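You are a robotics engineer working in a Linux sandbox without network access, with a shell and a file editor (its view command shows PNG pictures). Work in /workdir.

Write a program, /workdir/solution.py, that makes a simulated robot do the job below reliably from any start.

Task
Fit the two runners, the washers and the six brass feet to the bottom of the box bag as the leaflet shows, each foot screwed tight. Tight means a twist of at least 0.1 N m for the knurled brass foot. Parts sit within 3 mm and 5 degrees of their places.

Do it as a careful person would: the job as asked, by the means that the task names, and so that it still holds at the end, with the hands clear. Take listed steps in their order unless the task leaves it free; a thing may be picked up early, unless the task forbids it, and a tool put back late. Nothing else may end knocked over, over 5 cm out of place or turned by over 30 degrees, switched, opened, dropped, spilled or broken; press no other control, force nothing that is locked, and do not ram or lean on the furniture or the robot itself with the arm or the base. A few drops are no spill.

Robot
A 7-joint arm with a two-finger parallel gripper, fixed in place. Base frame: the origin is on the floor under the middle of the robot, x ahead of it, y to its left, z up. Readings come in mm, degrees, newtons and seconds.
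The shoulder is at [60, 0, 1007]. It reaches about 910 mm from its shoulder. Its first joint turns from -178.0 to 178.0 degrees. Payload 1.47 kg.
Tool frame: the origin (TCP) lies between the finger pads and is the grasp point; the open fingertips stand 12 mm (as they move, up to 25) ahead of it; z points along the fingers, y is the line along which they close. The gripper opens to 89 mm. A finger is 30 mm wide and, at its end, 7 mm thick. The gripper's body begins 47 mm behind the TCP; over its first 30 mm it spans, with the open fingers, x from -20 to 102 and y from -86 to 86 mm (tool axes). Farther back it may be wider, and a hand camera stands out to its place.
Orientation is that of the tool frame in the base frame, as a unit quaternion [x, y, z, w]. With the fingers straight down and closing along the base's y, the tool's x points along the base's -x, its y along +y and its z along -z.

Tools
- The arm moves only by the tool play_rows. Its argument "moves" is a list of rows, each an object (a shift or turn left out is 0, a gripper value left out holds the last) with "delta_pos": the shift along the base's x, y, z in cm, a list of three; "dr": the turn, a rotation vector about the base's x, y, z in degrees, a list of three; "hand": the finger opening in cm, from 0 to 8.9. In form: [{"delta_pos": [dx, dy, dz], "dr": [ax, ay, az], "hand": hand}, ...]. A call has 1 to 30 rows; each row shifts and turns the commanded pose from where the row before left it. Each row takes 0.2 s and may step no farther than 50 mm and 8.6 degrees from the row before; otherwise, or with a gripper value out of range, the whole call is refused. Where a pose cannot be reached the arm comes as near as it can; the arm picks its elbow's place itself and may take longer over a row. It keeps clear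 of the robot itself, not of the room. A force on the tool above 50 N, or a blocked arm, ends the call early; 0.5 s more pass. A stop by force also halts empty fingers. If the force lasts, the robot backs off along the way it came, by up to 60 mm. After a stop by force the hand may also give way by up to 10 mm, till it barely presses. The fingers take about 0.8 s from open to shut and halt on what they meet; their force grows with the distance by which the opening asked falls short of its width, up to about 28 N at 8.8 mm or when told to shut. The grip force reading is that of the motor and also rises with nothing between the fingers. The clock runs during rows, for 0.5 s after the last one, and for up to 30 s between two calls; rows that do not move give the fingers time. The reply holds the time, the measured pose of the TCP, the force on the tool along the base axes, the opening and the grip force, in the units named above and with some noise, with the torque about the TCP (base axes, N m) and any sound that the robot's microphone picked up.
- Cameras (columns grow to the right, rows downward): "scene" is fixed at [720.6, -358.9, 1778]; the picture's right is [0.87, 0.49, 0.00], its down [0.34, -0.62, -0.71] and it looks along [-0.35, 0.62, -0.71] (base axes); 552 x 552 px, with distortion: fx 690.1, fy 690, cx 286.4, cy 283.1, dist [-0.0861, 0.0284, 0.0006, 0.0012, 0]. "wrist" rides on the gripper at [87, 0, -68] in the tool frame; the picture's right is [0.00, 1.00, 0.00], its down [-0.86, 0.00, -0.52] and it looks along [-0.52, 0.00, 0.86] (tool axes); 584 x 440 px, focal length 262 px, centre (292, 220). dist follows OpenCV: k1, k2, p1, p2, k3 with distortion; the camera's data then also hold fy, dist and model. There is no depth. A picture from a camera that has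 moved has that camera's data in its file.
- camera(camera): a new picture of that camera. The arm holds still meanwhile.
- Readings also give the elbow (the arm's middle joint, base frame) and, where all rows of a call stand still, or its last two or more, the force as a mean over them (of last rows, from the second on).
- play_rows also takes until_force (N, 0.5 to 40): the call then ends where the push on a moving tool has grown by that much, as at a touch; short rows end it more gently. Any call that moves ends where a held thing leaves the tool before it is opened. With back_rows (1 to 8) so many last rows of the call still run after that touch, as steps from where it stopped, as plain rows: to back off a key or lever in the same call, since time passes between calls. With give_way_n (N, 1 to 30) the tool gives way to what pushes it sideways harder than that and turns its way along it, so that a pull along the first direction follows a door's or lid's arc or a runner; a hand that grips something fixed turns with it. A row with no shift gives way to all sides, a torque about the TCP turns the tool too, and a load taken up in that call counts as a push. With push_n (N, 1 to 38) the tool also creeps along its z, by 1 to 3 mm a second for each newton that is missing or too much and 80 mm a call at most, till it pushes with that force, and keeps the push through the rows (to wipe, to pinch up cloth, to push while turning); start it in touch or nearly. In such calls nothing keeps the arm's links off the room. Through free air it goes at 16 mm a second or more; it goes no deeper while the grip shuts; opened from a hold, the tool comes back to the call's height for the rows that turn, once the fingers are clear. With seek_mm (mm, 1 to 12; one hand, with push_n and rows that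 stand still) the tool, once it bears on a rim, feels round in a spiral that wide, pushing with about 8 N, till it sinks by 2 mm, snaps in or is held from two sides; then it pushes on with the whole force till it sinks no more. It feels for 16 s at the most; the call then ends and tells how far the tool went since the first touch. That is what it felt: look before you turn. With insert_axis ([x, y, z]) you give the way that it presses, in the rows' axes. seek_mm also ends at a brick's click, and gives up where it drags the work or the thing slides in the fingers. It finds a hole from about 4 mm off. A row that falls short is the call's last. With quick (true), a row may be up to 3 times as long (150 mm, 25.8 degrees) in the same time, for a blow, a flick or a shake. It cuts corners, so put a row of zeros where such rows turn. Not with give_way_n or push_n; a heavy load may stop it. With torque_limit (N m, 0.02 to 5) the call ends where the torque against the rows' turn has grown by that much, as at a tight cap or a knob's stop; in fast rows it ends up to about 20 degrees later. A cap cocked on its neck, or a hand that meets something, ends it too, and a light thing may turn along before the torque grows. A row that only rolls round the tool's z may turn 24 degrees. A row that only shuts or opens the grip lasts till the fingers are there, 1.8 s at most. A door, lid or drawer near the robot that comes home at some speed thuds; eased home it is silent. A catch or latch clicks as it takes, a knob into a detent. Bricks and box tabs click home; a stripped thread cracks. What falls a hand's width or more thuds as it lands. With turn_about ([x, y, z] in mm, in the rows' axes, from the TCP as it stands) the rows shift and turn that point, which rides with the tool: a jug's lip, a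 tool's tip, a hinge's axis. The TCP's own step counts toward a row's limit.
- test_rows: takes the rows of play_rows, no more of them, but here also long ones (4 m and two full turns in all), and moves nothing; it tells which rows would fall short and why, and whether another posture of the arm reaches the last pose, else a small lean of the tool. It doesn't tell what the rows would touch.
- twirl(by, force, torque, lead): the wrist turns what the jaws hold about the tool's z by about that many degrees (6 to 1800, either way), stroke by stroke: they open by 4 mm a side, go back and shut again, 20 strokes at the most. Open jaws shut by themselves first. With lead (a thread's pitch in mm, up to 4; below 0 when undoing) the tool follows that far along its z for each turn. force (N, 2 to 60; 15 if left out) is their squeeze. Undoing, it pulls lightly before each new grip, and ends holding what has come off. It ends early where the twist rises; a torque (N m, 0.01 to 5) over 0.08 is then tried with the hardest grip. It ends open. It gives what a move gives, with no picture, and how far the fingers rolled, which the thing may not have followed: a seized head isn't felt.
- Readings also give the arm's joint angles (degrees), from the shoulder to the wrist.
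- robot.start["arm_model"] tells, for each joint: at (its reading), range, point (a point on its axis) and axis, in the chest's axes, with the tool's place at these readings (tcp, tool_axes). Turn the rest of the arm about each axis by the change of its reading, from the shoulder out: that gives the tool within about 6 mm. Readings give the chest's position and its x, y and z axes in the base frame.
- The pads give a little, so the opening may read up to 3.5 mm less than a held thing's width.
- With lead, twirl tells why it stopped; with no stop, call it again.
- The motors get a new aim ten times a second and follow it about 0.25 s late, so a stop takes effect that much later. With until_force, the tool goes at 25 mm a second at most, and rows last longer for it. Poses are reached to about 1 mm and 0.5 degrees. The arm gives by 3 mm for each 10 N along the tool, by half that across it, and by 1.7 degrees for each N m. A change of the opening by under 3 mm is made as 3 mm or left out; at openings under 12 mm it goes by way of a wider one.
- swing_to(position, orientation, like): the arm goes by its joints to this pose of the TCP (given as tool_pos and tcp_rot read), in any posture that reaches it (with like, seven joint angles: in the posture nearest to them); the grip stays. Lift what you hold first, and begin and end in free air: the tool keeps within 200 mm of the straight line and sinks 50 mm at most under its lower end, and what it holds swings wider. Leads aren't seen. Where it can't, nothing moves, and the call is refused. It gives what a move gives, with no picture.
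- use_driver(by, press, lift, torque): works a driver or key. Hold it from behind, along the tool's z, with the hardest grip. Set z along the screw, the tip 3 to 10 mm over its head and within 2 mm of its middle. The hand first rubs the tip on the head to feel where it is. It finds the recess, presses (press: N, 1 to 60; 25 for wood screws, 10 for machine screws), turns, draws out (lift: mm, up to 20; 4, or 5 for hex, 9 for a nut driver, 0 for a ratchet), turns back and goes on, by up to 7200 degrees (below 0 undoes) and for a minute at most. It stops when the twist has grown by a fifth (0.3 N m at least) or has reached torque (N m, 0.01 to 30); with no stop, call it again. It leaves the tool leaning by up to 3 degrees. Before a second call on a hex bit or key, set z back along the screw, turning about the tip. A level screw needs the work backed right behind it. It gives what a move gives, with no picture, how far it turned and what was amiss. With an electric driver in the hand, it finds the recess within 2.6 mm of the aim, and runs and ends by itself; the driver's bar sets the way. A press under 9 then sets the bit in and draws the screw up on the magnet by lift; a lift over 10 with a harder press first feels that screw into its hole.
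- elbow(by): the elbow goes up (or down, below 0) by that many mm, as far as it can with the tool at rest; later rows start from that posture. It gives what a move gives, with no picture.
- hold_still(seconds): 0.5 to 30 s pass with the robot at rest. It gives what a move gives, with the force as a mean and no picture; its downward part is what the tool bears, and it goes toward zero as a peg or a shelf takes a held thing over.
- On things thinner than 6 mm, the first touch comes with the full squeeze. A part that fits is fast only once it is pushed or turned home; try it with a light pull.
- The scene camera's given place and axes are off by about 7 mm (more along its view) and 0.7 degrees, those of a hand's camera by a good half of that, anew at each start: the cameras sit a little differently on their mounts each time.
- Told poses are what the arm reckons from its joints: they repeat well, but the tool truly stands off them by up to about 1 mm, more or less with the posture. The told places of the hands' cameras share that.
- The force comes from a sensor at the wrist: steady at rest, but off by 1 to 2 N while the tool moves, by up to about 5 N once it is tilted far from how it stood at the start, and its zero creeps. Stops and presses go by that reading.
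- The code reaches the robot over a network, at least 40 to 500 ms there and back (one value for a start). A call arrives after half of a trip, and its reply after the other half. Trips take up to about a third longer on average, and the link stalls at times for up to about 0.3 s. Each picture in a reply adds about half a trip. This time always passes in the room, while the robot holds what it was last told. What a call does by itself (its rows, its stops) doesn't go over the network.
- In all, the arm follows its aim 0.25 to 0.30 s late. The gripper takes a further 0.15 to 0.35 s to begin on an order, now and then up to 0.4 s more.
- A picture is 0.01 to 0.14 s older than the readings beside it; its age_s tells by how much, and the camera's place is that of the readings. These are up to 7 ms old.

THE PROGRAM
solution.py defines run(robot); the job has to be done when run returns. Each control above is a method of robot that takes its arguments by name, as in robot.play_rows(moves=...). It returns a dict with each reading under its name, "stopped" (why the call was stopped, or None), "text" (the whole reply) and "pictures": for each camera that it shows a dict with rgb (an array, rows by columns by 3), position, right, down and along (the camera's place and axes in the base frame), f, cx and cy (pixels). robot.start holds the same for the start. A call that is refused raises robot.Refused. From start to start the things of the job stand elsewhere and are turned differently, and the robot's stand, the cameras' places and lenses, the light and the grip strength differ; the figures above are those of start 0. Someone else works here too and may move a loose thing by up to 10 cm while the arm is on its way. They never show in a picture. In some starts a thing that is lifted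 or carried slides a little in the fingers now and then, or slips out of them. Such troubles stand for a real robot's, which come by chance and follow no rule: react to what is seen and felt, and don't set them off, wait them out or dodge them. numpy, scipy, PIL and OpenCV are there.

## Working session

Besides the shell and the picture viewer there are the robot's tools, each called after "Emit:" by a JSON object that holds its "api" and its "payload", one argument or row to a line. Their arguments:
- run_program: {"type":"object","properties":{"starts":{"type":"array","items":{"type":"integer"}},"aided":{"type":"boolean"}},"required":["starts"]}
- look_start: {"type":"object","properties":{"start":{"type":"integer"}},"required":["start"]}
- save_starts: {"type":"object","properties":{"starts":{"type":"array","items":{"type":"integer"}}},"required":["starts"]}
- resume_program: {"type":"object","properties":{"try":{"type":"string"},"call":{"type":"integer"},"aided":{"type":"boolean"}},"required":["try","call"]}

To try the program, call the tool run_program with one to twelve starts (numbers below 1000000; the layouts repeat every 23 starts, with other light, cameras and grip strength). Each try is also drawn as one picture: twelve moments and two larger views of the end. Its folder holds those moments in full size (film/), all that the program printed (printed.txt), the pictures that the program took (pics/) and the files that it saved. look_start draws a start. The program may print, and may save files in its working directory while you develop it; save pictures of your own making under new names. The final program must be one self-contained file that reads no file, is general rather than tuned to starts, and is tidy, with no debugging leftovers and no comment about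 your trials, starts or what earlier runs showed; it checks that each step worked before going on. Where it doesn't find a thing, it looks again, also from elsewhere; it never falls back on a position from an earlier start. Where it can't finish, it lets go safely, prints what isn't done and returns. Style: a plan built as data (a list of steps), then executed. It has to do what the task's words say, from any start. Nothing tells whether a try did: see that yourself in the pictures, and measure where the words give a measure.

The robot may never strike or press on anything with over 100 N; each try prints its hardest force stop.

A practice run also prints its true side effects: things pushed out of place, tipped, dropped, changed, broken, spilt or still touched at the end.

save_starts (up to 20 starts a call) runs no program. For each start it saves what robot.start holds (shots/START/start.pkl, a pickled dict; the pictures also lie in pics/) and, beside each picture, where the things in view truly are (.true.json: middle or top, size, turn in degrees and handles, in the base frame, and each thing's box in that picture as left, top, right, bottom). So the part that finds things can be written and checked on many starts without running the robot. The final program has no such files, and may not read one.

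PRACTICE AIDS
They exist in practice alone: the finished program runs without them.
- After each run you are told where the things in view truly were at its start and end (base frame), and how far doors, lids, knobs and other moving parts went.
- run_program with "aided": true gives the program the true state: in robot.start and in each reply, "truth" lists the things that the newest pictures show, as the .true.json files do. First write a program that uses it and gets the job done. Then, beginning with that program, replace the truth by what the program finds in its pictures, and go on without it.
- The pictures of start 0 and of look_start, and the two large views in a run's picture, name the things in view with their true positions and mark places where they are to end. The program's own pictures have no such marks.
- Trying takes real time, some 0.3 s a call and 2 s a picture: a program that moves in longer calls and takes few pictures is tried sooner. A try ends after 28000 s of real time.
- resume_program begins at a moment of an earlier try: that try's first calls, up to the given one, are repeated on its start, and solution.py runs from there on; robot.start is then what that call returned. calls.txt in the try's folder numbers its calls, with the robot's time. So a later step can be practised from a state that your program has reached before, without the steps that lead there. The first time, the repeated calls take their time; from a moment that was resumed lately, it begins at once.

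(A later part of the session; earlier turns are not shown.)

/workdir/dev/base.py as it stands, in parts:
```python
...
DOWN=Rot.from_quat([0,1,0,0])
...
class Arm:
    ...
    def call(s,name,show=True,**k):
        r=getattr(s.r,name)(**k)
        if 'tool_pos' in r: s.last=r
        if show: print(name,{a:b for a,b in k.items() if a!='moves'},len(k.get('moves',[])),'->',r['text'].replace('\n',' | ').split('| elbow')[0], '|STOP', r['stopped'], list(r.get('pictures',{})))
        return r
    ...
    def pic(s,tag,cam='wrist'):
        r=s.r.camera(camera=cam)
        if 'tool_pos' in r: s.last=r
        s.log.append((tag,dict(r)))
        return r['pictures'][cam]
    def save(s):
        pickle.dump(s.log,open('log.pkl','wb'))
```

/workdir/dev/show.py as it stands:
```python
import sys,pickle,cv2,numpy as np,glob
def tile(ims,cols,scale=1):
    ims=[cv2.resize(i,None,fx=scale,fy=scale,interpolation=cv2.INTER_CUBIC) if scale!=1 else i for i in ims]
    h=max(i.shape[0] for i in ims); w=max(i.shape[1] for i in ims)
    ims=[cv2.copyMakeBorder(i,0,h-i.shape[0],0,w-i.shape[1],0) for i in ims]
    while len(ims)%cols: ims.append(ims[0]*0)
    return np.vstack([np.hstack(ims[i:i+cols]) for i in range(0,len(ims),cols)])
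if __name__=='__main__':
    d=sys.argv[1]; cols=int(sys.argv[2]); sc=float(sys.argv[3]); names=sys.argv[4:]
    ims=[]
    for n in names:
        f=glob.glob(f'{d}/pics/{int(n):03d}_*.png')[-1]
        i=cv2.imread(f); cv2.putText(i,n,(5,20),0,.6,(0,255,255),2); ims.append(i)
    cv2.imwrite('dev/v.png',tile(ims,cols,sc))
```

View /workdir/dev/v.png

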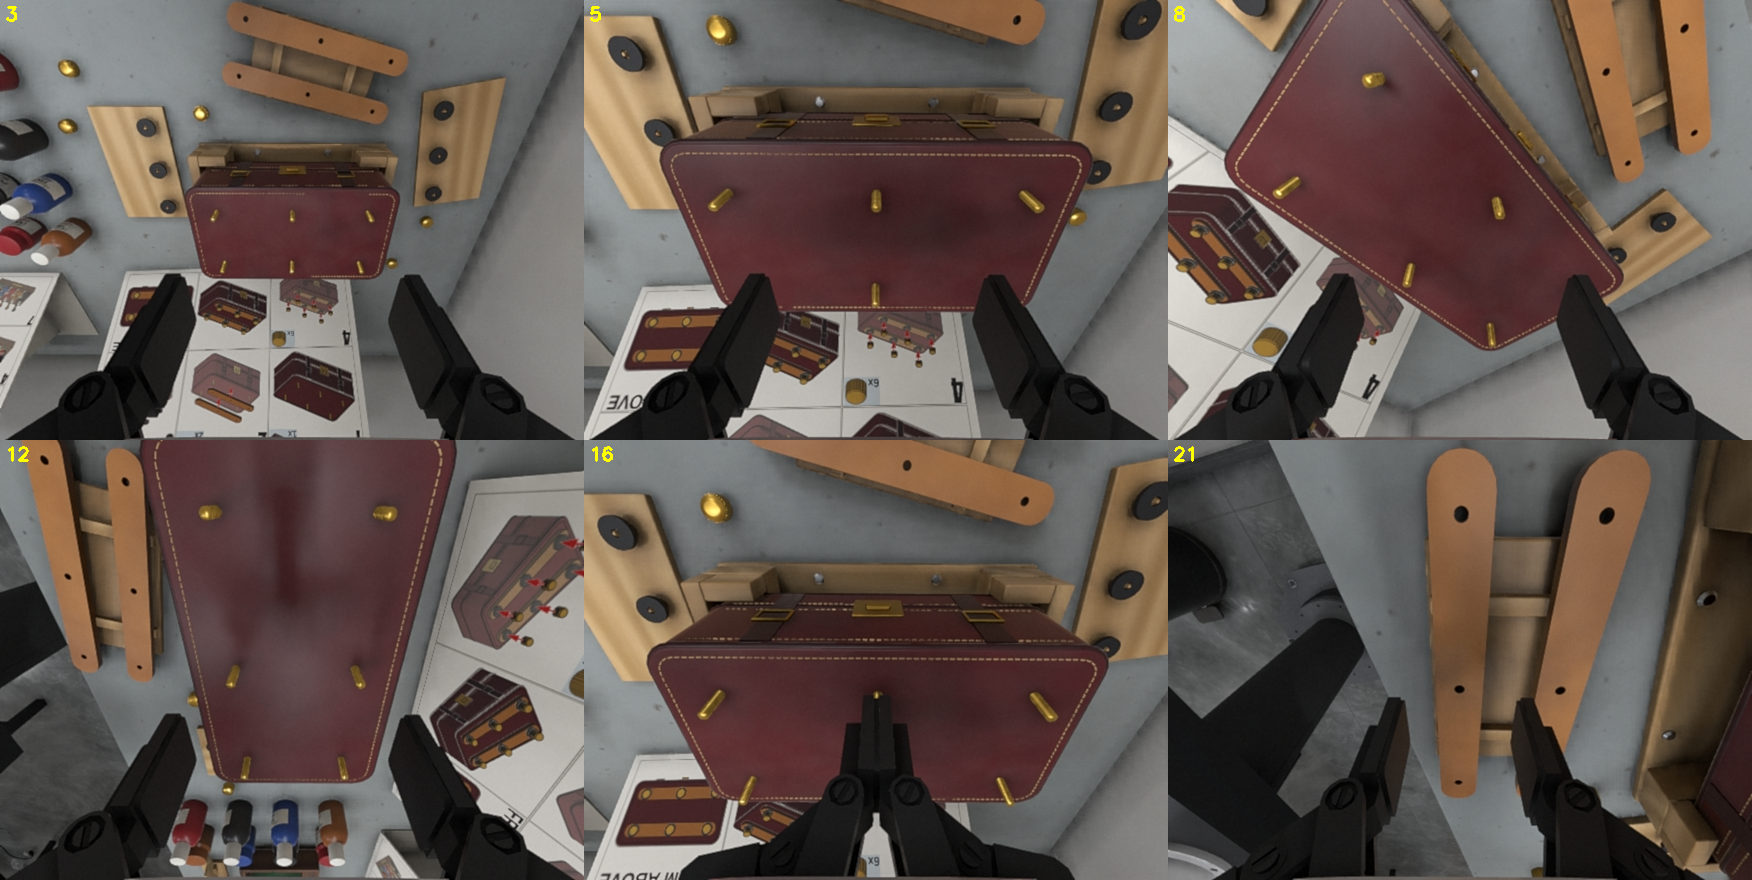

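View /workdir/dev/v2.png

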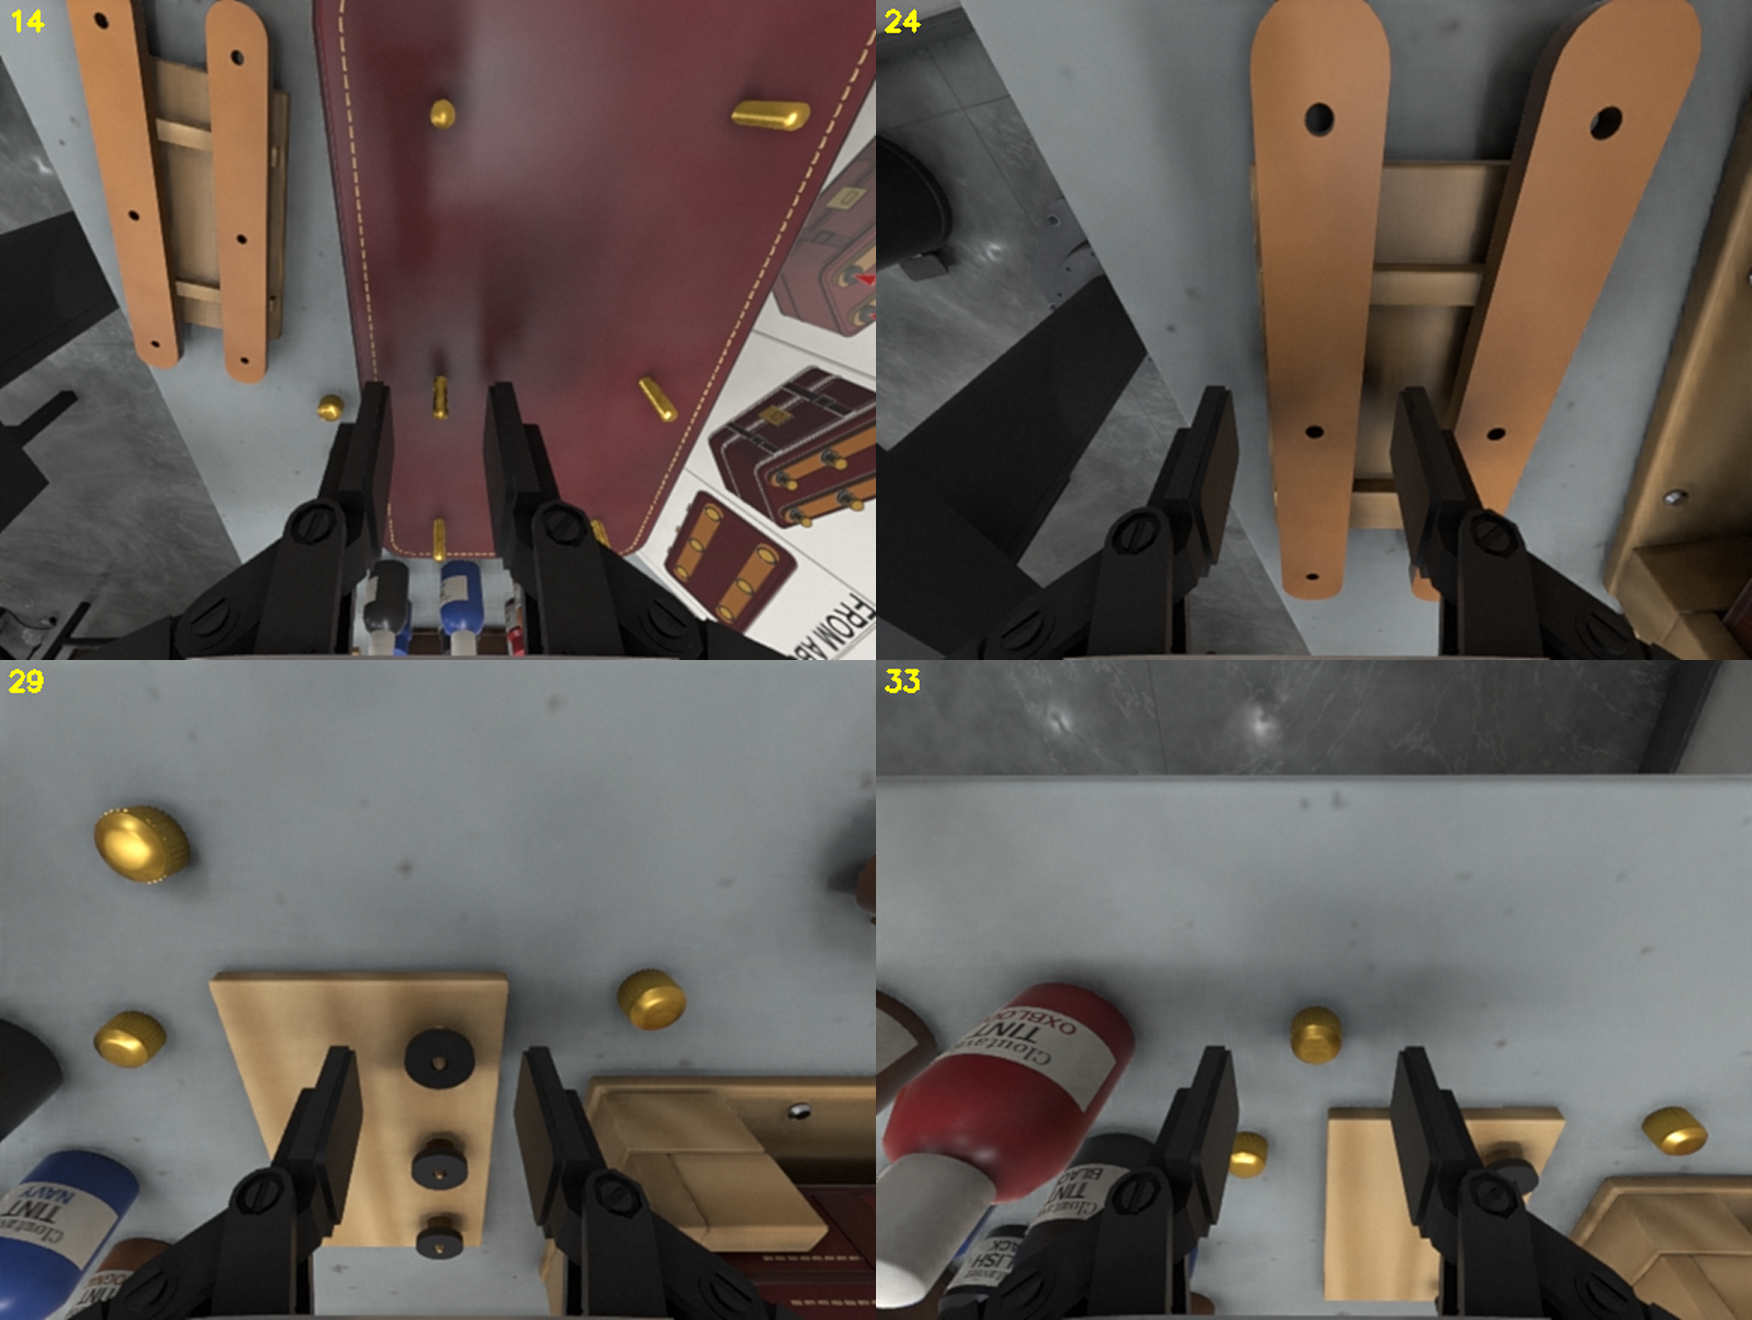

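```bash
cd /workdir; cat dev/base.py > solution.py; cat >> solution.py <<'E'
def run(robot):
    a=Arm(robot)
    def P(tag): 
        l=a.last; print(tag,l['t'],l['tool_pos'],np.round((a.R*DOWN.inv()).as_rotvec(degrees=True),2),l['ft_force'],l['joint angles'],l['elbow'],l['stopped'])
    def rows(d,n=1,still=0,dr=(0,0,0),**k):
        a.call('play_rows',show=False,moves=[{'delta_pos':[x/10/n for x in d],'dr':[x/n for x in dr]}]*n+[{}]*still,**k); P(f'rows {d} {n} {still}')
    try:
        P('start')
        r=a.call('swing_to',position=[600,175,950],orientation=[0,1,0,0],like=[20,20,0,90,0,80,-160]); P('swing')
        for i in range(3): a.call('hold_still',show=False,seconds=1); P('hold')
        rows((0,0,0))
        rows((0,0,-30))
        a.call('hold_still',show=False,seconds=1); P('hold')
        rows((0,0,0))
        rows((0.5,0,0)); rows((0.5,0,0)); rows((0.5,0,0)); rows((-0.5,0,0)); rows((-0.5,0,0)); rows((-0.5,0,0))
        rows((0,0.5,0)); rows((0,0.5,0)); rows((0,0.5,0)); rows((0,-0.5,0)); rows((0,-0.5,0)); rows((0,-0.5,0))
        rows((0,0,30)); rows((0,0,-30),6); rows((0,0,30),6); rows((0,0,-30),6,3)
        rows((0,0,30)); rows((0,0,-30),2,until_force=5)
        rows((0,0,30)); rows((0,0,0),4,dr=(0,0,-90)); rows((0,0,0),4,dr=(0,0,90))
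        r=robot.test_rows(moves=[{'delta_pos':[20,20,0]}]); print(r)
        r=robot.test_rows(moves=[{'delta_pos':[2,2,0]}]); print(r)
        r=a.call('elbow',by=100); P('elbow')
        rows((-100,0,0),3); rows((0,-100,-100),4)
        for h in (8.9,6,4,3,2.4,1.8,0):
            a.call('play_rows',show=False,moves=[{'hand':h}]); print(h,a.last['t'],a.last['grip_width'],a.last['finger_force']); a.pic('h%s'%h)
    finally: a.save()
E
python3 - <<'E'
import pickle,numpy as np,json
for s in range(23):
    d=pickle.load(open(f'/workdir/shots/{s}/start.pkl','rb'))
    t=json.load(open(f'/workdir/shots/{s}/pics/000_scene.true.json'))['things']
    r=lambda n:sorted(int(np.hypot(x['centre'][0]-60,x['centre'][1])) for x in t if n in x['name'])
    print(s,d['joint angles'],'feet',r('foot'),'washer max',r('washer')[-1],'runner',r('leather'))
E
```

```text
0 [93.0, -13.3, 1.2, 116.2, 0.3, 77.1, -85.9] feet [497, 536, 640, 667, 688, 689] washer max 701 runner [390, 442]
1 [67.8, -49.4, -44.1, 117.9, -32.5, 100.2, -150.9] feet [467, 558, 607, 646, 655, 670] washer max 629 runner [323, 371]
2 [75.0, -46.2, -42.6, 117.5, -29.6, 98.7, -142.3] feet [433, 475, 507, 756, 817] washer max 702 runner [443, 486]
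3 [67.8, -10.3, 0.6, 114.1, 0.1, 76.2, -111.7] feet [527, 550, 646, 703, 742, 775] washer max 675 runner [445, 498]
4 [35.0, -3.9, -0.1, 97.2, 0.1, 86.6, -145.1] feet [407, 422, 502, 559, 630, 720] washer max 666 runner [396, 451]
5 [54.6, 5.4, 0.1, 83.6, 0.0, 90.9, -125.3] feet [444, 489, 533, 749, 756] washer max 722 runner [453, 505]
6 [68.6, -33.5, -31.2, 119.8, -16.6, 89.7, -138.2] feet [299, 330, 335, 461, 632, 763] washer max 618 runner [366, 416]
7 [-27.9, -4.5, 0.9, 97.5, 0.0, 87.2, 153.0] feet [501, 553, 692, 692, 823, 848] washer max 739 runner [469, 520]
8 [-45.0, -13.6, 15.7, 107.2, 3.7, 86.0, 150.0] feet [283, 399, 430, 438, 618, 732] washer max 567 runner [293, 349]
9 [43.3, 2.0, 1.6, 99.2, -0.1, 78.8, -135.1] feet [258, 275, 382, 394, 496, 692] washer max 555 runner [266, 314]
10 [62.3, -26.3, -23.1, 108.9, -10.0, 95.5, -139.6] feet [405, 586, 594, 626, 668, 796] washer max 750 runner [467, 522]
11 [-41.2, -13.4, 8.0, 117.1, 1.9, 76.2, 146.1] feet [540, 618, 619, 643, 696, 796] washer max 712 runner [433, 486]
12 [66.1, -48.0, -43.3, 115.2, -31.6, 101.7, -153.5] feet [395, 466, 649, 784, 788, 834] washer max 630 runner [419, 470]
13 [85.7, -7.2, 0.4, 110.0, 0.1, 77.3, -93.9] feet [397, 528, 533, 560, 689, 712] washer max 656 runner [374, 430]
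14 [52.2, -10.5, 0.7, 98.1, 0.2, 92.3, -127.1] feet [447, 525, 644, 718, 719, 721] washer max 701 runner [435, 490]
15 [111.8, -3.9, 0.8, 95.7, 0.1, 88.2, -67.4] feet [408, 564, 571, 759, 771, 834] washer max 726 runner [461, 512]
16 [109.3, -16.5, 0.9, 105.0, 0.2, 91.4, -69.9] feet [348, 374, 413, 482, 728, 811] washer max 676 runner [391, 439]
17 [64.2, -12.8, -31.6, 100.5, -6.7, 90.4, -146.9] feet [483, 490, 511, 641, 806] washer max 713 runner [440, 494]
18 [100.3, 5.3, 1.8, 95.1, -0.2, 79.6, -78.0] feet [350, 413, 533, 696, 752, 762] washer max 648 runner [386, 440]
19 [117.2, -10.5, 0.5, 104.8, 0.1, 85.6, -62.3] feet [293, 595, 644, 676, 722, 728] washer max 607 runner [359, 405]
20 [99.0, -22.0, 0.3, 116.7, 0.1, 85.3, -80.8] feet [412, 433, 435, 527, 597, 727] washer max 695 runner [340, 390]
21 [68.2, -36.0, -34.5, 119.9, -19.4, 91.0, -141.2] feet [406, 457, 595, 620, 715, 733] washer max 656 runner [398, 446]
22 [-39.2, -13.6, 8.3, 114.8, 2.0, 78.7, 148.4] feet [290, 308, 384, 389, 512, 695] washer max 532 runner [291, 341]
```

Emit:
{"api": "run_program", "payload": {
  "starts": [2]
}}

```text
start 2: the program ran to its end; ended at 47 s after 48 calls; force stops 0; side effects: none; picture: runs/004_start2/film.png
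truly, at the start (base frame, mm): tan leather runner middle [453.0, 206.0, 759.0], turned -103.0 degrees; tan leather runner middle [507.0, 193.0, 759.0], turned -103.0 degrees; black washer middle [526.0, 369.0, 758.0], turned -80.0 degrees; black washer middle [585.0, 379.0, 758.0], turned -80.0 degrees; black washer middle [644.0, 390.0, 758.0], turned -80.0 degrees; black washer middle [549.0, -20.0, 758.0], turned -90.0 degrees; black washer middle [609.0, -20.0, 758.0], turned -90.0 degrees; black washer middle [669.0, -20.0, 758.0], turned -90.0 degrees; knurled brass foot middle [702.0, 400.0, 747.0], turned 27.0 degrees; knurled brass foot middle [793.0, 361.0, 747.0], turned 52.0 degrees; knurled brass foot middle [481.0, -102.0, 747.0], turned -20.0 degrees; knurled brass foot middle [533.0, 52.0, 747.0], turned -130.0 degrees; knurled brass foot middle [550.0, -134.0, 747.0], turned -46.0 degrees; runner rest middle [480.0, 200.0, 747.0], turned -103.0 degrees; red tint bottle middle [484.0, -194.0, 782.0], turned -94.0 degrees; upturned box bag middle [651.0, 175.0, 816.0], turned -90.0 degrees
truly, at the end (base frame, mm): tan leather runner middle [453.0, 206.0, 759.0], turned -103.0 degrees; tan leather runner middle [507.0, 193.0, 759.0], turned -103.0 degrees; black washer middle [526.0, 369.0, 758.0], turned -80.0 degrees; black washer middle [585.0, 379.0, 758.0], turned -80.0 degrees; black washer middle [644.0, 390.0, 758.0], turned -80.0 degrees; black washer middle [549.0, -20.0, 758.0], turned -90.0 degrees; black washer middle [609.0, -20.0, 758.0], turned -90.0 degrees; black washer middle [669.0, -20.0, 758.0], turned -90.0 degrees; knurled brass foot middle [702.0, 400.0, 747.0], turned 27.0 degrees; knurled brass foot middle [793.0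, 361.0, 747.0], turned 52.0 degrees; knurled brass foot middle [481.0, -102.0, 747.0], turned -20.0 degrees; knurled brass foot middle [533.0, 52.0, 747.0], turned -130.0 degrees; knurled brass foot middle [550.0, -134.0, 747.0], turned -46.0 degrees; runner rest middle [480.0, 200.0, 747.0], turned -103.0 degrees; upturned box bag middle [651.0, 175.0, 816.0], turned -90.0 degrees; fittings board middle [609.0, -47.0, 751.0], turned -90.0 degrees
23.5 [600.3, 175.2, 919.3] [-0.11 -0.11 -0.11] [-0.2, 0.0, 0.2] [7.6, 21.4, 12.1, 97.5, -5.1, 61.6, -158.5] [212.1, 30.9, 1261.0] None
rows (0, 0, 30) 6 0 25.4 [600.2, 175.3, 950.2] [-0.11 -0.11 -0.11] [-0.2, 0.0, 0.2] [7.4, 19.8, 12.5, 94.6, -4.7, 66.0, -158.8] [204.9, 30.0, 1265.1] None
rows (0, 0, -30) 6 3 27.8 [600.0, 175.3, 920.0] [-0.11 -0.11 -0.11] [0.1, 0.2, 0.1] [7.4, 21.3, 12.4, 97.6, -5.2, 61.6, -158.4] [212.1, 31.0, 1261.1] None
rows (0, 0, 30) 1 0 28.6 [599.9, 175.1, 949.5] [-0.11 -0.11 -0.11] [-0.6, -0.1, -0.3] [7.2, 19.9, 12.8, 94.6, -4.8, 66.0, -158.7] [205.0, 29.9, 1265.0] None
rows (0, 0, -30) 2 0 30.4 [599.7, 174.9, 919.4] [-0.11 -0.11 -0.11] [0.0, 0.2, 0.1] [7.1, 21.3, 12.7, 97.7, -5.4, 61.6, -158.3] [212.0, 30.1, 1260.9] None
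rows (0, 0, 30) 1 0 31.2 [599.1, 174.5, 949.4] [-0.11 -0.11 -0.11] [-0.3, 0.2, 0.3] [6.8, 19.7, 13.1, 94.9, -4.9, 65.9, -158.7] [205.0, 29.0, 1264.9] None
rows (0, 0, 0) 4 0 32.7 [600.1, 174.6, 950.0] [ -0.13   0.   -90.32] [0.0, 0.1, 0.6] [15.7, 19.6, 2.6, 94.4, -1.0, 66.1, -71.2] [201.9, 42.0, 1265.0] None
rows (0, 0, 0) 4 0 34.1 [599.6, 175.2, 949.5] [-0.11 -0.11  0.23] [-0.3, -0.1, 0.1] [7.6, 19.7, 12.3, 94.8, -4.6, 65.8, -159.2] [204.9, 30.9, 1265.2] None
{'stopped': None, 'text': 'would fall short: row 1 (row 1: the arm is stretched; short by 142.0 mm and 0.0 degrees; no clear posture reaches the last pose from here)', 'would fall short': 'row 1 (row 1: the arm is stretched; short by 142.0 mm and 0.0 degrees; no clear posture reaches the last pose from here)', 'pictures': {}}
{'stopped': None, 'text': 'every row is in reach', 'every row is in reach': '', 'pictures': {}}
elbow {'by': 100} 0 -> t: 35.1 | tool_pos: [599.7, 174.9, 949.7] | tcp_rot: [0.001, 1.0, -0.001, 0.001] | ft_force: [0.0, -0.1, 0.0] | wrist_torque: [0.02, -0.01, 0.01] | grip_width: 89.0 | finger_force: 0.0 | joint angles: [7.6, 19.7, 12.2, 94.8, -4.6, 65.9, -158.9]  |STOP None []
elbow 35.1 [599.7, 174.9, 949.7] [-0.11 -0.11 -0.11] [0.0, -0.1, 0.0] [7.6, 19.7, 12.2, 94.8, -4.6, 65.9, -158.9] [204.1, 30.1, 1265.2] None
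rows (-100, 0, 0) 3 0 36.5 [499.2, 174.6, 950.1] [-0.11 -0.23 -0.11] [0.0, 0.1, 0.2] [7.5, 1.5, 14.4, 118.1, -0.6, 60.2, -157.7] [117.0, 20.9, 1299.1] None
rows (0, -100, -100) 4 0 37.9 [500.1, 75.0, 849.9] [ 0.   -0.11  0.  ] [0.2, 0.7, 0.0] [1.2, 5.3, 8.6, 131.6, -1.2, 43.0, -169.4] [138.8, 8.9, 1294.0] None
8.9 38.8 89.0 0.2
6 40.3 60.2 0.1
4 41.7 40.0 0.1
3 43.0 30.1 0.1
2.4 44.4 24.0 0.1
1.8 45.7 17.9 0.1
0 47.0 0.0 23.2
```

```bash
cd /workdir; cut -c1-230 runs/004_start2/printed.txt | head -24; python3 - <<'E'
import pickle,numpy as np
for s in (0,2,7):
    d=pickle.load(open(f'/workdir/shots/{s}/start.pkl','rb')); m=d['arm_model']
    from scipy.spatial.transform import Rotation as Rot
    P=np.array(m['point']);A=np.array(m['axis']);A/=np.linalg.norm(A,axis=1)[:,None]; tcp=np.array(m['tcp']);T=np.array(m['tool_axes'])
    for j in range(7):
        R=Rot.from_rotvec(-A[j]*np.radians(m['at'][j])); 
        tcp=P[j]+R.apply(tcp-P[j]); T=R.apply(T)
        for k in range(j+1,7): P[k]=P[j]+R.apply(P[k]-P[j]); A[k]=R.apply(A[k])
    print(np.round(P,1).tolist(),np.round(A,3).tolist(),tcp.round(1),T.round(3).tolist())
E
```

```text
start 0.0 [390.1, 28.8, 1109.5] [ 0.    0.   -0.11] [0.0, 0.0, 0.0] [75.0, -46.2, -42.6, 117.5, -29.6, 98.7, -142.3] [46.9, -188.0, 1238.0] None
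swing_to {'position': [600, 175, 950], 'orientation': [0, 1, 0, 0], 'like': [20, 20, 0, 90, 0, 80, -160]} 0 -> t: 2.1 | tool_pos: [600.6, 175.4, 949.3] | tcp_rot: [0.002, 1.0, -0.002, -0.003] | ft_force: [-0.2, -0.1, -0.1] | wrist
swing 2.1 [600.6, 175.4, 949.3] [-0.23  0.34 -0.23] [-0.2, -0.1, -0.1] [8.0, 20.3, 11.9, 94.0, -4.6, 66.5, -158.9] [206.9, 30.9, 1264.2] None
hold 3.7 [600.2, 175.0, 949.8] [-0.23  0.11 -0.23] [-0.3, 0.1, 0.1] [8.1, 20.1, 11.7, 94.2, -4.6, 66.4, -158.9] [205.9, 30.8, 1264.1] None
hold 5.3 [600.2, 175.0, 949.8] [-0.23  0.11 -0.23] [-0.2, 0.1, -0.2] [8.1, 20.1, 11.7, 94.2, -4.6, 66.4, -158.9] [205.9, 30.8, 1264.1] None
hold 6.9 [600.2, 175.0, 949.8] [-0.23  0.11 -0.23] [0.0, 0.1, 0.1] [8.1, 20.1, 11.7, 94.2, -4.6, 66.4, -158.9] [205.9, 30.8, 1264.1] None
rows (0, 0, 0) 1 0 7.7 [600.2, 175.0, 949.8] [-0.23  0.11 -0.23] [-0.2, 0.5, 0.0] [8.1, 20.1, 11.7, 94.2, -4.6, 66.4, -158.9] [205.9, 30.8, 1264.1] None
rows (0, 0, -30) 1 0 8.7 [599.6, 174.9, 919.4] [-0.11  0.   -0.11] [-0.3, -0.1, -0.1] [7.9, 21.2, 11.8, 97.7, -5.0, 61.6, -158.6] [211.1, 32.2, 1261.0] None
hold 10.2 [599.8, 174.9, 919.9] [-0.11 -0.11 -0.11] [0.0, 0.1, 0.0] [7.9, 21.2, 11.8, 97.7, -5.0, 61.5, -158.6] [211.2, 32.1, 1262.1] None
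rows (0, 0, 0) 1 0 11.0 [599.7, 175.0, 919.8] [-0.11 -0.11 -0.11] [-0.1, 0.0, 0.0] [7.9, 21.2, 11.8, 97.7, -5.0, 61.5, -158.6] [211.2, 32.1, 1262.1] None
rows (0.5, 0, 0) 1 0 11.9 [600.5, 175.6, 919.7] [-0.11 -0.11 -0.11] [0.2, 0.1, -0.2] [7.9, 21.4, 11.8, 97.4, -5.0, 61.7, -158.6] [212.0, 32.0, 1261.0] None
rows (0.5, 0, 0) 1 0 12.7 [600.6, 175.6, 919.9] [-0.11 -0.11 -0.11] [-0.1, 0.2, 0.1] [7.9, 21.4, 11.8, 97.4, -5.0, 61.6, -158.6] [212.0, 32.0, 1261.0] None
rows (0.5, 0, 0) 1 0 13.5 [602.1, 174.8, 919.8] [-0.11 -0.11 -0.11] [-0.1, 0.0, 0.1] [7.9, 21.6, 11.7, 97.1, -5.0, 61.8, -158.7] [213.0, 32.0, 1260.0] None
rows (-0.5, 0, 0) 1 0 14.3 [600.7, 175.6, 920.0] [-0.11 -0.11 -0.11] [0.1, 0.0, 0.2] [7.9, 21.4, 11.8, 97.4, -5.0, 61.6, -158.6] [212.0, 32.0, 1261.1] None
rows (-0.5, 0, 0) 1 0 15.1 [600.7, 175.4, 919.8] [-0.11 -0.11 -0.11] [0.3, -0.1, 0.2] [7.9, 21.4, 11.8, 97.4, -5.0, 61.6, -158.6] [212.0, 32.0, 1261.1] None
rows (-0.5, 0, 0) 1 0 15.9 [599.7, 174.8, 919.8] [-0.11 -0.11 -0.11] [0.3, 0.1, 0.3] [7.9, 21.2, 11.8, 97.7, -5.0, 61.5, -158.6] [211.1, 32.1, 1262.0] None
rows (0, 0.5, 0) 1 0 16.7 [599.7, 174.8, 919.7] [-0.11 -0.11 -0.11] [0.1, 0.1, 0.2] [7.9, 21.2, 11.8, 97.7, -5.0, 61.5, -158.6] [211.1, 32.1, 1262.0] None
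rows (0, 0.5, 0) 1 0 17.6 [600.1, 176.3, 919.7] [-0.11 -0.11 -0.11] [0.1, 0.1, 0.2] [8.0, 21.4, 11.8, 97.4, -5.0, 61.6, -158.5] [212.1, 32.0, 1260.9] None
rows (0, 0.5, 0) 1 0 18.5 [600.1, 176.2, 919.8] [-0.11 -0.11 -0.11] [0.1, 0.2, 0.4] [8.0, 21.4, 11.8, 97.5, -5.0, 61.6, -158.5] [212.1, 32.0, 1260.9] None
rows (0, -0.5, 0) 1 0 19.3 [600.1, 176.2, 919.8] [-0.11 -0.11 -0.11] [0.1, 0.0, 0.2] [8.0, 21.4, 11.8, 97.5, -5.0, 61.6, -158.5] [212.1, 32.0, 1260.9] None
rows (0, -0.5, 0) 1 0 20.1 [600.1, 176.2, 919.8] [-0.11 -0.11 -0.11] [0.0, 0.2, 0.3] [8.0, 21.4, 11.8, 97.4, -5.0, 61.6, -158.5] [212.1, 32.0, 1260.9] None
rows (0, -0.5, 0) 1 0 20.9 [599.9, 174.8, 919.9] [-0.11 -0.11 -0.11] [0.0, 0.1, 0.1] [7.9, 21.2, 11.8, 97.7, -5.0, 61.5, -158.6] [211.0, 31.9, 1262.1] None
rows (0, 0, 30) 1 0 21.7 [599.7, 175.1, 949.2] [-0.11 -0.11 -0.11] [0.2, 0.3, -0.2] [7.7, 19.8, 12.2, 94.8, -4.6, 65.9, -158.9] [205.1, 30.9, 1265.0] None
rows (0, 0, -30) 6 0 23.5 [600.3, 175.2, 919.3] [-0.11 -0.11 -0.11] [-0.2, 0.0, 0.2] [7.6, 21.4, 12.1, 97.5, -5.1, 61.6, -158.5] [212.1, 30.9, 1261.0] None
[[60.0, 0.0, 0.0], [60.0, 0.0, 0.0], [60.0, 0.0, 293.0], [112.5, 0.0, 293.0], [35.0, 0.0, 635.6], [35.0, 0.0, 635.6], [-41.1, -0.0, 732.6]] [[0.0, 0.0, 1.0], [-0.0, 1.0, 0.0], [0.0, -0.0, 1.0], [-0.0, 1.0, -0.0], [-0.0, 0.0, 1.0], [-0.0, 1.0, -0.0], [-0.0, 0.0, 1.0]] [-4.110e+01  1.000e-01  8.824e+02] [[-1.0, 0.0, -0.0], [-0.0, -1.0, 0.0], [-0.0, 0.0, 1.0]]
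[[60.0, 0.0, 0.0], [60.0, 0.0, 0.0], [60.0, 0.0, 293.0], [112.5, 0.1, 293.0], [35.0, 0.0, 635.5], [35.0, 0.0, 635.5], [-40.9, 0.1, 732.5]] [[0.0, 0.0, 1.0], [-0.0, 1.0, 0.0], [0.0, 0.0, 1.0], [-0.0, 1.0, -0.0], [0.0, 0.0, 1.0], [-0.0, 1.0, -0.0], [-0.0, 0.0, 1.0]] [-4.090e+01  1.000e-01  8.823e+02] [[-1.0, -0.0, -0.0], [0.0, -1.0, 0.0], [-0.0, 0.0, 1.0]]
[[60.0, 0.0, 0.0], [60.0, 0.0, 0.0], [60.0, 0.0, 293.0], [112.4, 0.0, 293.0], [34.9, 0.0, 635.5], [34.9, 0.0, 635.5], [-41.1, 0.0, 732.5]] [[0.0, 0.0, 1.0], [-0.0, 1.0, 0.0], [-0.0, 0.0, 1.0], [0.0, 1.0, 0.0], [-0.0, 0.0, 1.0], [0.0, 1.0, 0.0], [-0.0, -0.0, 1.0]] [-41.1  -0.  882.3] [[-1.0, 0.0, -0.0], [-0.0, -1.0, -0.0], [-0.0, -0.0, 1.0]]
```

```bash
cd /workdir; cat dev/base.py > solution.py; cat >> solution.py <<'E'
def run(robot):
    a=Arm(robot); cmd=np.zeros(3); out=[]
    def rows(d,n=1,still=0,dr=(0,0,0),**k):
        nonlocal cmd
        cmd=cmd+d
        a.call('play_rows',show=False,moves=[{'delta_pos':[x/10/n for x in d],'dr':[x/n for x in dr]}]*n+[{}]*still,**k)
        out.append([*cmd,*(a.p-[600,175,950]),*a.last['joint angles'],*a.last['tcp_rot']])
    a.call('swing_to',position=[600,175,950],orientation=[0,1,0,0],like=[20,20,0,90,0,80,-160]); a.call('hold_still',show=False,seconds=1)
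    for ax in range(3):
        for sgn in (1,-1):
            for i in range(20): rows(np.eye(3)[ax]*.2*sgn,1,2)
    rng=np.random.default_rng(0)
    for i in range(40):
        t=rng.uniform(-2,2,3); rows(t+[0,0,10]-cmd); rows(np.array([0,0,-10.]),2,3)
    np.save('out.npy',np.array(out))
E
```

```text
(no output)
```

Emit:
{"api": "run_program", "payload": {
  "starts": [2]
}}

```text
start 2: the program ran to its end; ended at 248 s after 202 calls; force stops 0; side effects: none; picture: runs/005_start2/film.png
truly, at the start (base frame, mm): tan leather runner middle [453.0, 206.0, 759.0], turned -103.0 degrees; tan leather runner middle [507.0, 193.0, 759.0], turned -103.0 degrees; black washer middle [526.0, 369.0, 758.0], turned -80.0 degrees; black washer middle [585.0, 379.0, 758.0], turned -80.0 degrees; black washer middle [644.0, 390.0, 758.0], turned -80.0 degrees; black washer middle [549.0, -20.0, 758.0], turned -90.0 degrees; black washer middle [609.0, -20.0, 758.0], turned -90.0 degrees; black washer middle [669.0, -20.0, 758.0], turned -90.0 degrees; knurled brass foot middle [702.0, 400.0, 747.0], turned 27.0 degrees; knurled brass foot middle [793.0, 361.0, 747.0], turned 52.0 degrees; knurled brass foot middle [481.0, -102.0, 747.0], turned -20.0 degrees; knurled brass foot middle [533.0, 52.0, 747.0], turned -130.0 degrees; knurled brass foot middle [550.0, -134.0, 747.0], turned -46.0 degrees; runner rest middle [480.0, 200.0, 747.0], turned -103.0 degrees; red tint bottle middle [484.0, -194.0, 782.0], turned -94.0 degrees; upturned box bag middle [651.0, 175.0, 816.0], turned -90.0 degrees
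truly, at the end (base frame, mm): tan leather runner middle [453.0, 206.0, 759.0], turned -103.0 degrees; tan leather runner middle [507.0, 193.0, 759.0], turned -103.0 degrees; black washer middle [526.0, 369.0, 758.0], turned -80.0 degrees; black washer middle [585.0, 379.0, 758.0], turned -80.0 degrees; black washer middle [644.0, 390.0, 758.0], turned -80.0 degrees; black washer middle [549.0, -20.0, 758.0], turned -90.0 degrees; black washer middle [609.0, -20.0, 758.0], turned -90.0 degrees; black washer middle [669.0, -20.0, 758.0], turned -90.0 degrees; knurled brass foot middle [702.0, 400.0, 747.0], turned 27.0 degrees; knurled brass foot middle [793.0, 361.0, 747.0], turned 52.0 degrees; knurled brass foot middle [481.0, -102.0, 747.0], turned -20.0 degrees; knurled brass foot middle [533.0, 52.0, 747.0], turned -130.0 degrees; knurled brass foot middle [550.0, -134.0, 747.0], turned -46.0 degrees; upturned box bag middle [651.0, 175.0, 816.0], turned -90.0 degrees; runner rest middle [480.0, 200.0, 747.0], turned -103.0 degrees; fittings board middle [609.0, -47.0, 751.0], turned -90.0 degrees
swing_to {'position': [600, 175, 950], 'orientation': [0, 1, 0, 0], 'like': [20, 20, 0, 90, 0, 80, -160]} 0 -> t: 2.1 | tool_pos: [600.6, 175.4, 949.3] | tcp_rot: [0.002, 1.0, -0.002, -0.003] | ft_force: [-0.2, -0.1, -0.1] | wrist_torque: [0.02, -0.04, 0.01] | grip_width: 89.0 | finger_force: 0.0 | joint angles: [8.0, 20.3, 11.9, 94.0, -4.6, 66.5, -158.9]  |STOP None []
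```

```bash
cd /workdir; python3 - <<'E'
import numpy as np
np.set_printoptions(linewidth=200,suppress=True,precision=2)
o=np.load('runs/005_start2/out.npy')
for r in o[0:60:2]: print(r[:13])
e=o[121::2,3:6]-o[121::2,:3]
print(e.mean(0),e.std(0),abs(e).max(0))
import matplotlib
E
```

```text
[   0.2    0.     0.     0.2    0.    -0.2    8.1   20.1   11.7   94.2   -4.6   66.4 -158.9]
[   0.6    0.     0.     0.2    0.    -0.2    8.1   20.1   11.7   94.2   -4.6   66.4 -158.9]
[   1.     0.     0.     1.1    0.5   -0.2    8.1   20.3   11.7   93.9   -4.6   66.5 -158.8]
[   1.4    0.     0.     1.1    0.4   -0.2    8.1   20.3   11.7   93.9   -4.6   66.5 -158.8]
[   1.8    0.     0.     1.1    0.4   -0.2    8.1   20.3   11.7   93.9   -4.6   66.5 -158.8]
[   2.2    0.     0.     2.8   -0.1   -0.4    8.1   20.5   11.7   93.6   -4.7   66.6 -158.9]
[   2.6    0.     0.     2.7   -0.1   -0.4    8.1   20.5   11.7   93.6   -4.7   66.6 -158.9]
[   3.     0.     0.     2.7   -0.1   -0.4    8.1   20.5   11.7   93.6   -4.7   66.6 -158.9]
[   3.4    0.     0.     3.5    0.1   -0.5    8.1   20.7   11.7   93.3   -4.7   66.7 -158.9]
[   3.8    0.     0.     3.4    0.1   -0.5    8.1   20.7   11.7   93.3   -4.7   66.7 -158.9]
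[   3.8    0.     0.     3.5    0.1   -0.5    8.1   20.7   11.7   93.3   -4.7   66.7 -158.9]
[   3.4    0.     0.     3.4    0.1   -0.5    8.1   20.7   11.7   93.3   -4.7   66.7 -158.9]
[   3.     0.     0.     3.5    0.1   -0.5    8.1   20.7   11.7   93.3   -4.7   66.7 -158.9]
[   2.6    0.     0.     2.8   -0.1   -0.1    8.1   20.6   11.7   93.5   -4.7   66.6 -158.9]
[   2.2    0.     0.     2.8   -0.1   -0.1    8.1   20.6   11.7   93.5   -4.7   66.6 -158.9]
[   1.8    0.     0.     1.7   -0.6   -0.2    8.    20.4   11.7   93.8   -4.6   66.5 -158.9]
[   1.4    0.     0.     1.6    0.3   -0.2    8.1   20.3   11.8   93.8   -4.6   66.5 -158.8]
[   1.     0.     0.     1.6    0.3   -0.3    8.1   20.3   11.8   93.8   -4.6   66.5 -158.8]
[   0.6    0.     0.     0.7    0.1    0.     8.    20.1   11.8   94.1   -4.6   66.4 -158.8]
[   0.2    0.     0.     0.7    0.1    0.1    8.    20.1   11.8   94.1   -4.6   66.4 -158.8]
[  -0.     0.2    0.     0.7    0.1    0.     8.    20.1   11.8   94.1   -4.6   66.4 -158.8]
[  -0.     0.6    0.     0.3    0.9    0.     8.1   20.1   11.8   94.1   -4.6   66.4 -158.7]
[  -0.     1.     0.     0.3    0.9    0.     8.1   20.1   11.8   94.1   -4.6   66.4 -158.7]
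[  -0.     1.4    0.     0.3    0.9   -0.1    8.1   20.1   11.8   94.1   -4.6   66.4 -158.7]
[  -0.     1.8    0.    -0.1    1.8   -0.1    8.2   20.1   11.8   94.2   -4.6   66.4 -158.6]
[  -0.     2.2    0.    -0.2    1.8    0.     8.2   20.1   11.9   94.2   -4.6   66.4 -158.6]
[  -0.     2.6    0.     0.2    3.1    0.1    8.3   20.3   11.9   93.9   -4.7   66.5 -158.5]
[  -0.     3.     0.     0.2    3.     0.1    8.3   20.3   11.9   93.9   -4.7   66.5 -158.5]
[  -0.     3.4    0.     0.2    3.     0.1    8.3   20.3   11.9   93.9   -4.7   66.5 -158.5]
[  -0.     3.8    0.    -0.1    4.1    0.     8.3   20.2   11.9   94.    -4.7   66.5 -158.4]
[-0.09  0.12  0.08] [0.21 0.3  0.29] [0.5  0.81 0.58]Traceback (most recent call last):
  File "<stdin>", line 7, in <module>
ModuleNotFoundError: No module named 'matplotlib'
```

```bash
cd /workdir; cat > dev/core.py <<'E'
import cv2
import numpy as np
from scipy import ndimage
from scipy.optimize import least_squares
from scipy.spatial.transform import Rotation as Rot

TABLE = 740.0
UP = np.array([0.0, 0.0, 1.0])
DOWN = Rot.from_quat([0, 1, 0, 0])


def heading(deg):
    return np.array([np.cos(np.radians(deg)), np.sin(np.radians(deg)), 0.0])


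def bearing(v):
    return np.degrees(np.arctan2(v[1], v[0]))


def wrap(deg):
    return (deg + 180) % 360 - 180


def unit(v):
    return v / np.linalg.norm(v, axis=-1, keepdims=True)


def attitude(yaw, pitch=0.0, roll=0.0):
    """Tool pointing down with its camera towards `yaw`; `pitch` lifts the camera."""
    return Rot.from_euler("ZYX", [yaw, -pitch, roll], degrees=True) * Rot.from_quat([1, 0, 0, 0])


class View:
    def __init__(self, picture, mount=np.zeros(6)):
        self.rgb = np.asarray(picture["rgb"])
        self.told = (np.array(picture["position"], float),
                     np.column_stack([picture[k] for k in ("right", "down", "along")]))
        self.focal = np.array([picture["f"], picture.get("fy", picture["f"])])
        self.middle = np.array([picture["cx"], picture["cy"]])
        self.dist = np.array(picture.get("dist", np.zeros(5)), float)
        self.remount(mount)

    def remount(self, mount):
        place, axes = self.told
        self.place = place + axes @ mount[:3]
        self.axes = axes @ Rot.from_rotvec(mount[3:], degrees=True).as_matrix()

    def project(self, points):
        local = (np.asarray(points, float) - self.place) @ self.axes
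        flat = local[..., :2] / np.maximum(local[..., 2:], 1e-3)
        if self.dist.any():
            r2 = np.minimum((flat ** 2).sum(-1, keepdims=True), 1.0)
            flat = flat * (1 + self.dist[0] * r2 + self.dist[1] * r2 ** 2)
        return flat * self.focal + self.middle

    def on_level(self, pixels, z):
        pixels = np.asarray(pixels, float)
        flat = ((pixels - self.middle) / self.focal).reshape(-1, 1, 2)
        flat = cv2.undistortPoints(flat, np.eye(3), self.dist).reshape(pixels.shape)
        rays = np.concatenate([flat, np.ones_like(flat[..., :1])], -1) @ self.axes.T
        return self.place + rays * (z - self.place[2]) / np.minimum(rays[..., 2:], -1e-3)

    def sample(self, image, points, outside=0):
        pixels = np.clip(self.project(points), -9999, 9999).astype(np.float32)
        return cv2.remap(image, pixels[..., 0], pixels[..., 1], cv2.INTER_LINEAR, borderValue=outside)


class Chain:
    def __init__(self, start):
        model = start["arm_model"]
        self.at = np.array(model["at"], float)
        self.low, self.high = np.array(model["range"], float).T
        chest, axes = np.array(start["chest position"]), np.array(start["chest axes"])
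        self.points = chest + np.array(model["point"]) @ axes
        self.axes = unit(np.array(model["axis"]) @ axes)
        self.tcp = chest + np.array(model["tcp"]) @ axes
        self.tool = (np.array(model["tool_axes"]) @ axes).T
        self.shoulder = self.points[1]

    def forward(self, joints):
        turns = Rot.from_rotvec(self.axes * (joints - self.at)[:, None], degrees=True).as_matrix()
        turn, shift, points, axes = np.eye(3), np.zeros(3), [], []
        for point, axis, own in zip(self.points, self.axes, turns):
            points.append(turn @ point + shift)
            axes.append(turn @ axis)
            turn = turn @ own
            shift = points[-1] - turn @ point
        return turn @ self.tcp + shift, turn @ self.tool, np.array(points), np.array(axes)

    def solve(self, place, turn, joints=None, margin=4.0):
        azimuth = bearing(place - self.shoulder)
        if joints is None:
            joints = np.array([azimuth, 20, 0, 90, 0, 60, wrap(azimuth - bearing(turn.apply([1, 0, 0])) - bearing(turn.apply([0, 1, 0])) * 0)])
        goal = turn.as_matrix()
        for _ in range(60):
            tcp, tool, points, axes = self.forward(joints)
            error = np.r_[place - tcp, 200 * cv2.Rodrigues(goal @ tool.T)[0].ravel()]
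            if np.abs(error).max() < 0.3:
                return joints
            slope = np.vstack([np.cross(axes, tcp - points).T, 200 * axes.T]) * [1, 1, 0.3, 1, 1, 1, 1]
            step = np.degrees(slope.T @ np.linalg.solve(slope @ slope.T + 30 * np.eye(6), error)) * [1, 1, 0.3, 1, 1, 1, 1]
            joints = np.clip(joints + step * min(1, 20 / np.abs(step).max()), self.low + margin, self.high - margin)
        return None
E
cat > dev/exp.py <<'E'

import pickle
class Arm:
    def __init__(s,robot):
        s.r=robot; s.last=robot.start; s.log=[]; s.sync(); s.mount=np.zeros(6)
        s.chain=Chain(robot.start) if 'arm_model' in robot.start else None
    def sync(s): s.cp,s.cR=s.p,s.R
    @property
    def p(s): return np.array(s.last['tool_pos'],float)
    @property
    def R(s): return Rot.from_quat(s.last['tcp_rot'])
    def P(s,tag):
        l=s.last; extra=[x for x in l['text'].split('\n') if x.split(':')[0] not in ('t','tool_pos','tcp_rot','ft_force','wrist_torque','grip_width','finger_force','joint angles','elbow','chest position','chest axes',"joints allow a turn about the tool's z of")]
        print(tag,l['t'],l['tool_pos'],'F',l['ft_force'],'T',l['wrist_torque'],'g',l['grip_width'],l['finger_force'],'J7',l['joint angles'][6],extra)
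    def call(s,name,show=False,**k):
        r=getattr(s.r,name)(**k)
        if 'tool_pos' in r: s.last=r
        if show or r['stopped']: s.P(name)
        if name not in('play_rows','camera','hold_still') or r['stopped'] or 'push_n' in k: s.sync()
        return r
    def go(s,p,R=None,hand=None,step=40,turn=8,still=2,**k):
        R=s.cR if R is None else R; p=np.array(p,float)
        d=p-s.cp; rv=(R*s.cR.inv()).as_rotvec(degrees=True)
        n=max(1,int(np.ceil(np.linalg.norm(d)/step)),int(np.ceil(np.linalg.norm(rv)/turn)))
        row={'delta_pos':(d/n/10).tolist(),'dr':(rv/n).tolist()}
        if hand is not None: row['hand']=hand/10
        rows=[row]*n+[{}]*still; s.cp,s.cR=p,R
        for i in range(0,len(rows),30):
            r=s.call('play_rows',moves=rows[i:i+30],**k)
            if r['stopped']: break
        return r
    def grip(s,w,show=True): return s.call('play_rows',show=show,moves=[{'hand':w/10},{},{}])
    def swing(s,p,R):
        p=np.array(p,float); q=s.chain.solve(p,R)
        if q is None: print('no ik',p); return False
        s.call('swing_to',position=p.tolist(),orientation=R.as_quat().tolist(),like=q.tolist()); s.call('hold_still',seconds=.5); s.cp,s.cR=p,R
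        return True
    def pic(s,tag,cam='wrist'):
        r=s.call('camera',camera=cam)
        s.log.append((tag,dict(r)))
        return View(r['pictures'][cam],s.mount if cam=='wrist' else np.zeros(6))
    def save(s):
        pickle.dump(s.log,open('log.pkl','wb'))
E
cat > dev/t1.py <<'E'
import sys; sys.path.insert(0,'dev')
from core import *
import pickle,json
from show import tile
np.set_printoptions(linewidth=200,suppress=True,precision=2)
d=pickle.load(open('shots/2/start.pkl','rb')); c=Chain(d)
print(attitude(180).as_quat(), attitude(0,31).as_matrix())
import time; t=time.time()
for yaw,pitch,p in [(0,0,(600,175,950)),(90,0,(600,175,950)),(-90,0,(600,175,950)),(38,45,(732,518,747)),(0,31,(550,175,1150))]:
    print(c.solve(np.array(p,float),attitude(yaw,pitch)))
print(time.time()-t)
ims=[]
for s in range(23):
    d=pickle.load(open(f'shots/{s}/start.pkl','rb'))
    out=[]
    for cam in('scene','wrist'):
        v=View(d['pictures'][cam]); f=cv2.GaussianBlur(v.rgb,(0,0),1).astype(np.float32)+4
        R,G,B=f.transpose(2,0,1); u=np.log(R/G); w=np.log(G/B)
        m=((u>0.25)&(w<0.35*u)).astype(np.uint8)*255
        gx,gy=np.meshgrid(np.arange(-300,1000,3.),np.arange(-700,1000,3.),indexing='ij')
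        o=v.sample(m,np.dstack([gx,gy,gx*0+861]))>128
        o=ndimage.binary_opening(o,np.ones((7,7)))
        l,n=ndimage.label(o); a=np.bincount(l.ravel())[1:]*9
        k=np.argsort(-a)[:2]
        out.append([(int(a[i]),int(gx[l==i+1].mean()),int(gy[l==i+1].mean())) for i in k])
    print(s,out)
E
python3 dev/t1.py
```

```text
[0. 1. 0. 0.] [[ 0.86  0.    0.52]
 [ 0.   -1.    0.  ]
 [ 0.52  0.   -0.86]]
[17.95 19.51 -0.   94.56 -0.01 65.93 17.95]
[ 17.95  19.5    0.    94.57  -0.01  65.93 -72.05]
[ 17.95  19.5   -0.    94.57  -0.01  65.93 107.95]
[37.53 79.89  0.26 46.18  0.75  8.94 -1.23]
[ 24.01 -13.     0.03 111.95 -15.17  53.27  30.14]
0.00421142578125
0 [[(32886, 398, 457), (6948, 441, 862)], [(31896, 353, 466), (6156, 592, 951)]]
1 [[(30357, 545, 185), (4923, 863, 352)], [(23085, 553, 163), (2178, 689, 55)]]
2 [[(29889, 656, 179), (5130, 931, 208)], [(25605, 626, 144), (4428, 961, 189)]]
3 [[(9225, 257, 634), (5742, 385, 532)], [(22941, 307, 538), (2853, 582, 850)]]
4 [[(36207, 640, 68), (6795, 913, 348)], [(27432, 646, 77), (9063, 949, 289)]]
5 [[(24453, 389, 532), (3618, 436, 873)], [(27720, 370, 543), (1899, 934, -227)]]
6 [[(30978, 298, 489), (5553, 438, 729)], [(12141, 356, 419), (2430, 526, 410)]]
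7 [[(32229, 663, 220), (5265, 939, 279)], [(26226, 652, 162), (3978, 951, 298)]]
8 [[(31104, 550, 73), (5364, 836, 211)], [(31293, 539, 56), (5733, 911, 331)]]
9 [[(38142, 446, 166), (9567, 759, 399)], [(28116, 453, 182), (12798, 796, 280)]]
10 [[(30384, 335, 583), (5022, 470, 846)], [(6903, 380, 535), (2511, 576, 544)]]
11 [[(30483, 660, 180), (5517, 969, 180)], [(24930, 645, 112), (2700, 779, -119)]]
12 [[(29070, 662, 123), (1917, 691, -284)], [(20250, 643, 62), (5661, 615, 197)]]
13 [[(29205, 379, 474), (2943, 403, 825)], [(32166, 382, 481), (15570, 509, 881)]]
14 [[(21987, 426, 539), (4671, 619, 810)], [(34209, 406, 510), (11205, 673, 857)]]
15 [[(30663, 371, 557), (5148, 563, 863)], [(36288, 352, 551), (5283, 727, 753)]]
16 [[(25425, 271, 536), (4329, 432, 830)], [(25614, 258, 480), (6993, 512, 914)]]
17 [[(30960, 408, 499), (4815, 575, 777)], [(15426, 433, 485), (2214, 641, 491)]]
18 [[(34695, 347, 489), (7056, 462, 819)], [(36162, 298, 519), (819, 396, 584)]]
19 [[(29466, 261, 533), (4635, 387, 812)], [(31887, 266, 497), (2925, 449, 540)]]
20 [[(29115, 308, 488), (5418, 538, 725)], [(30177, 300, 465), (3393, 671, 595)]]
21 [[(31023, 359, 478), (4860, 542, 663)], [(11871, 418, 414), (1521, 645, 188)]]
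22 [[(29574, 494, 75), (4545, 834, 126)], [(25605, 503, 42), (2997, 870, 7)]]
```

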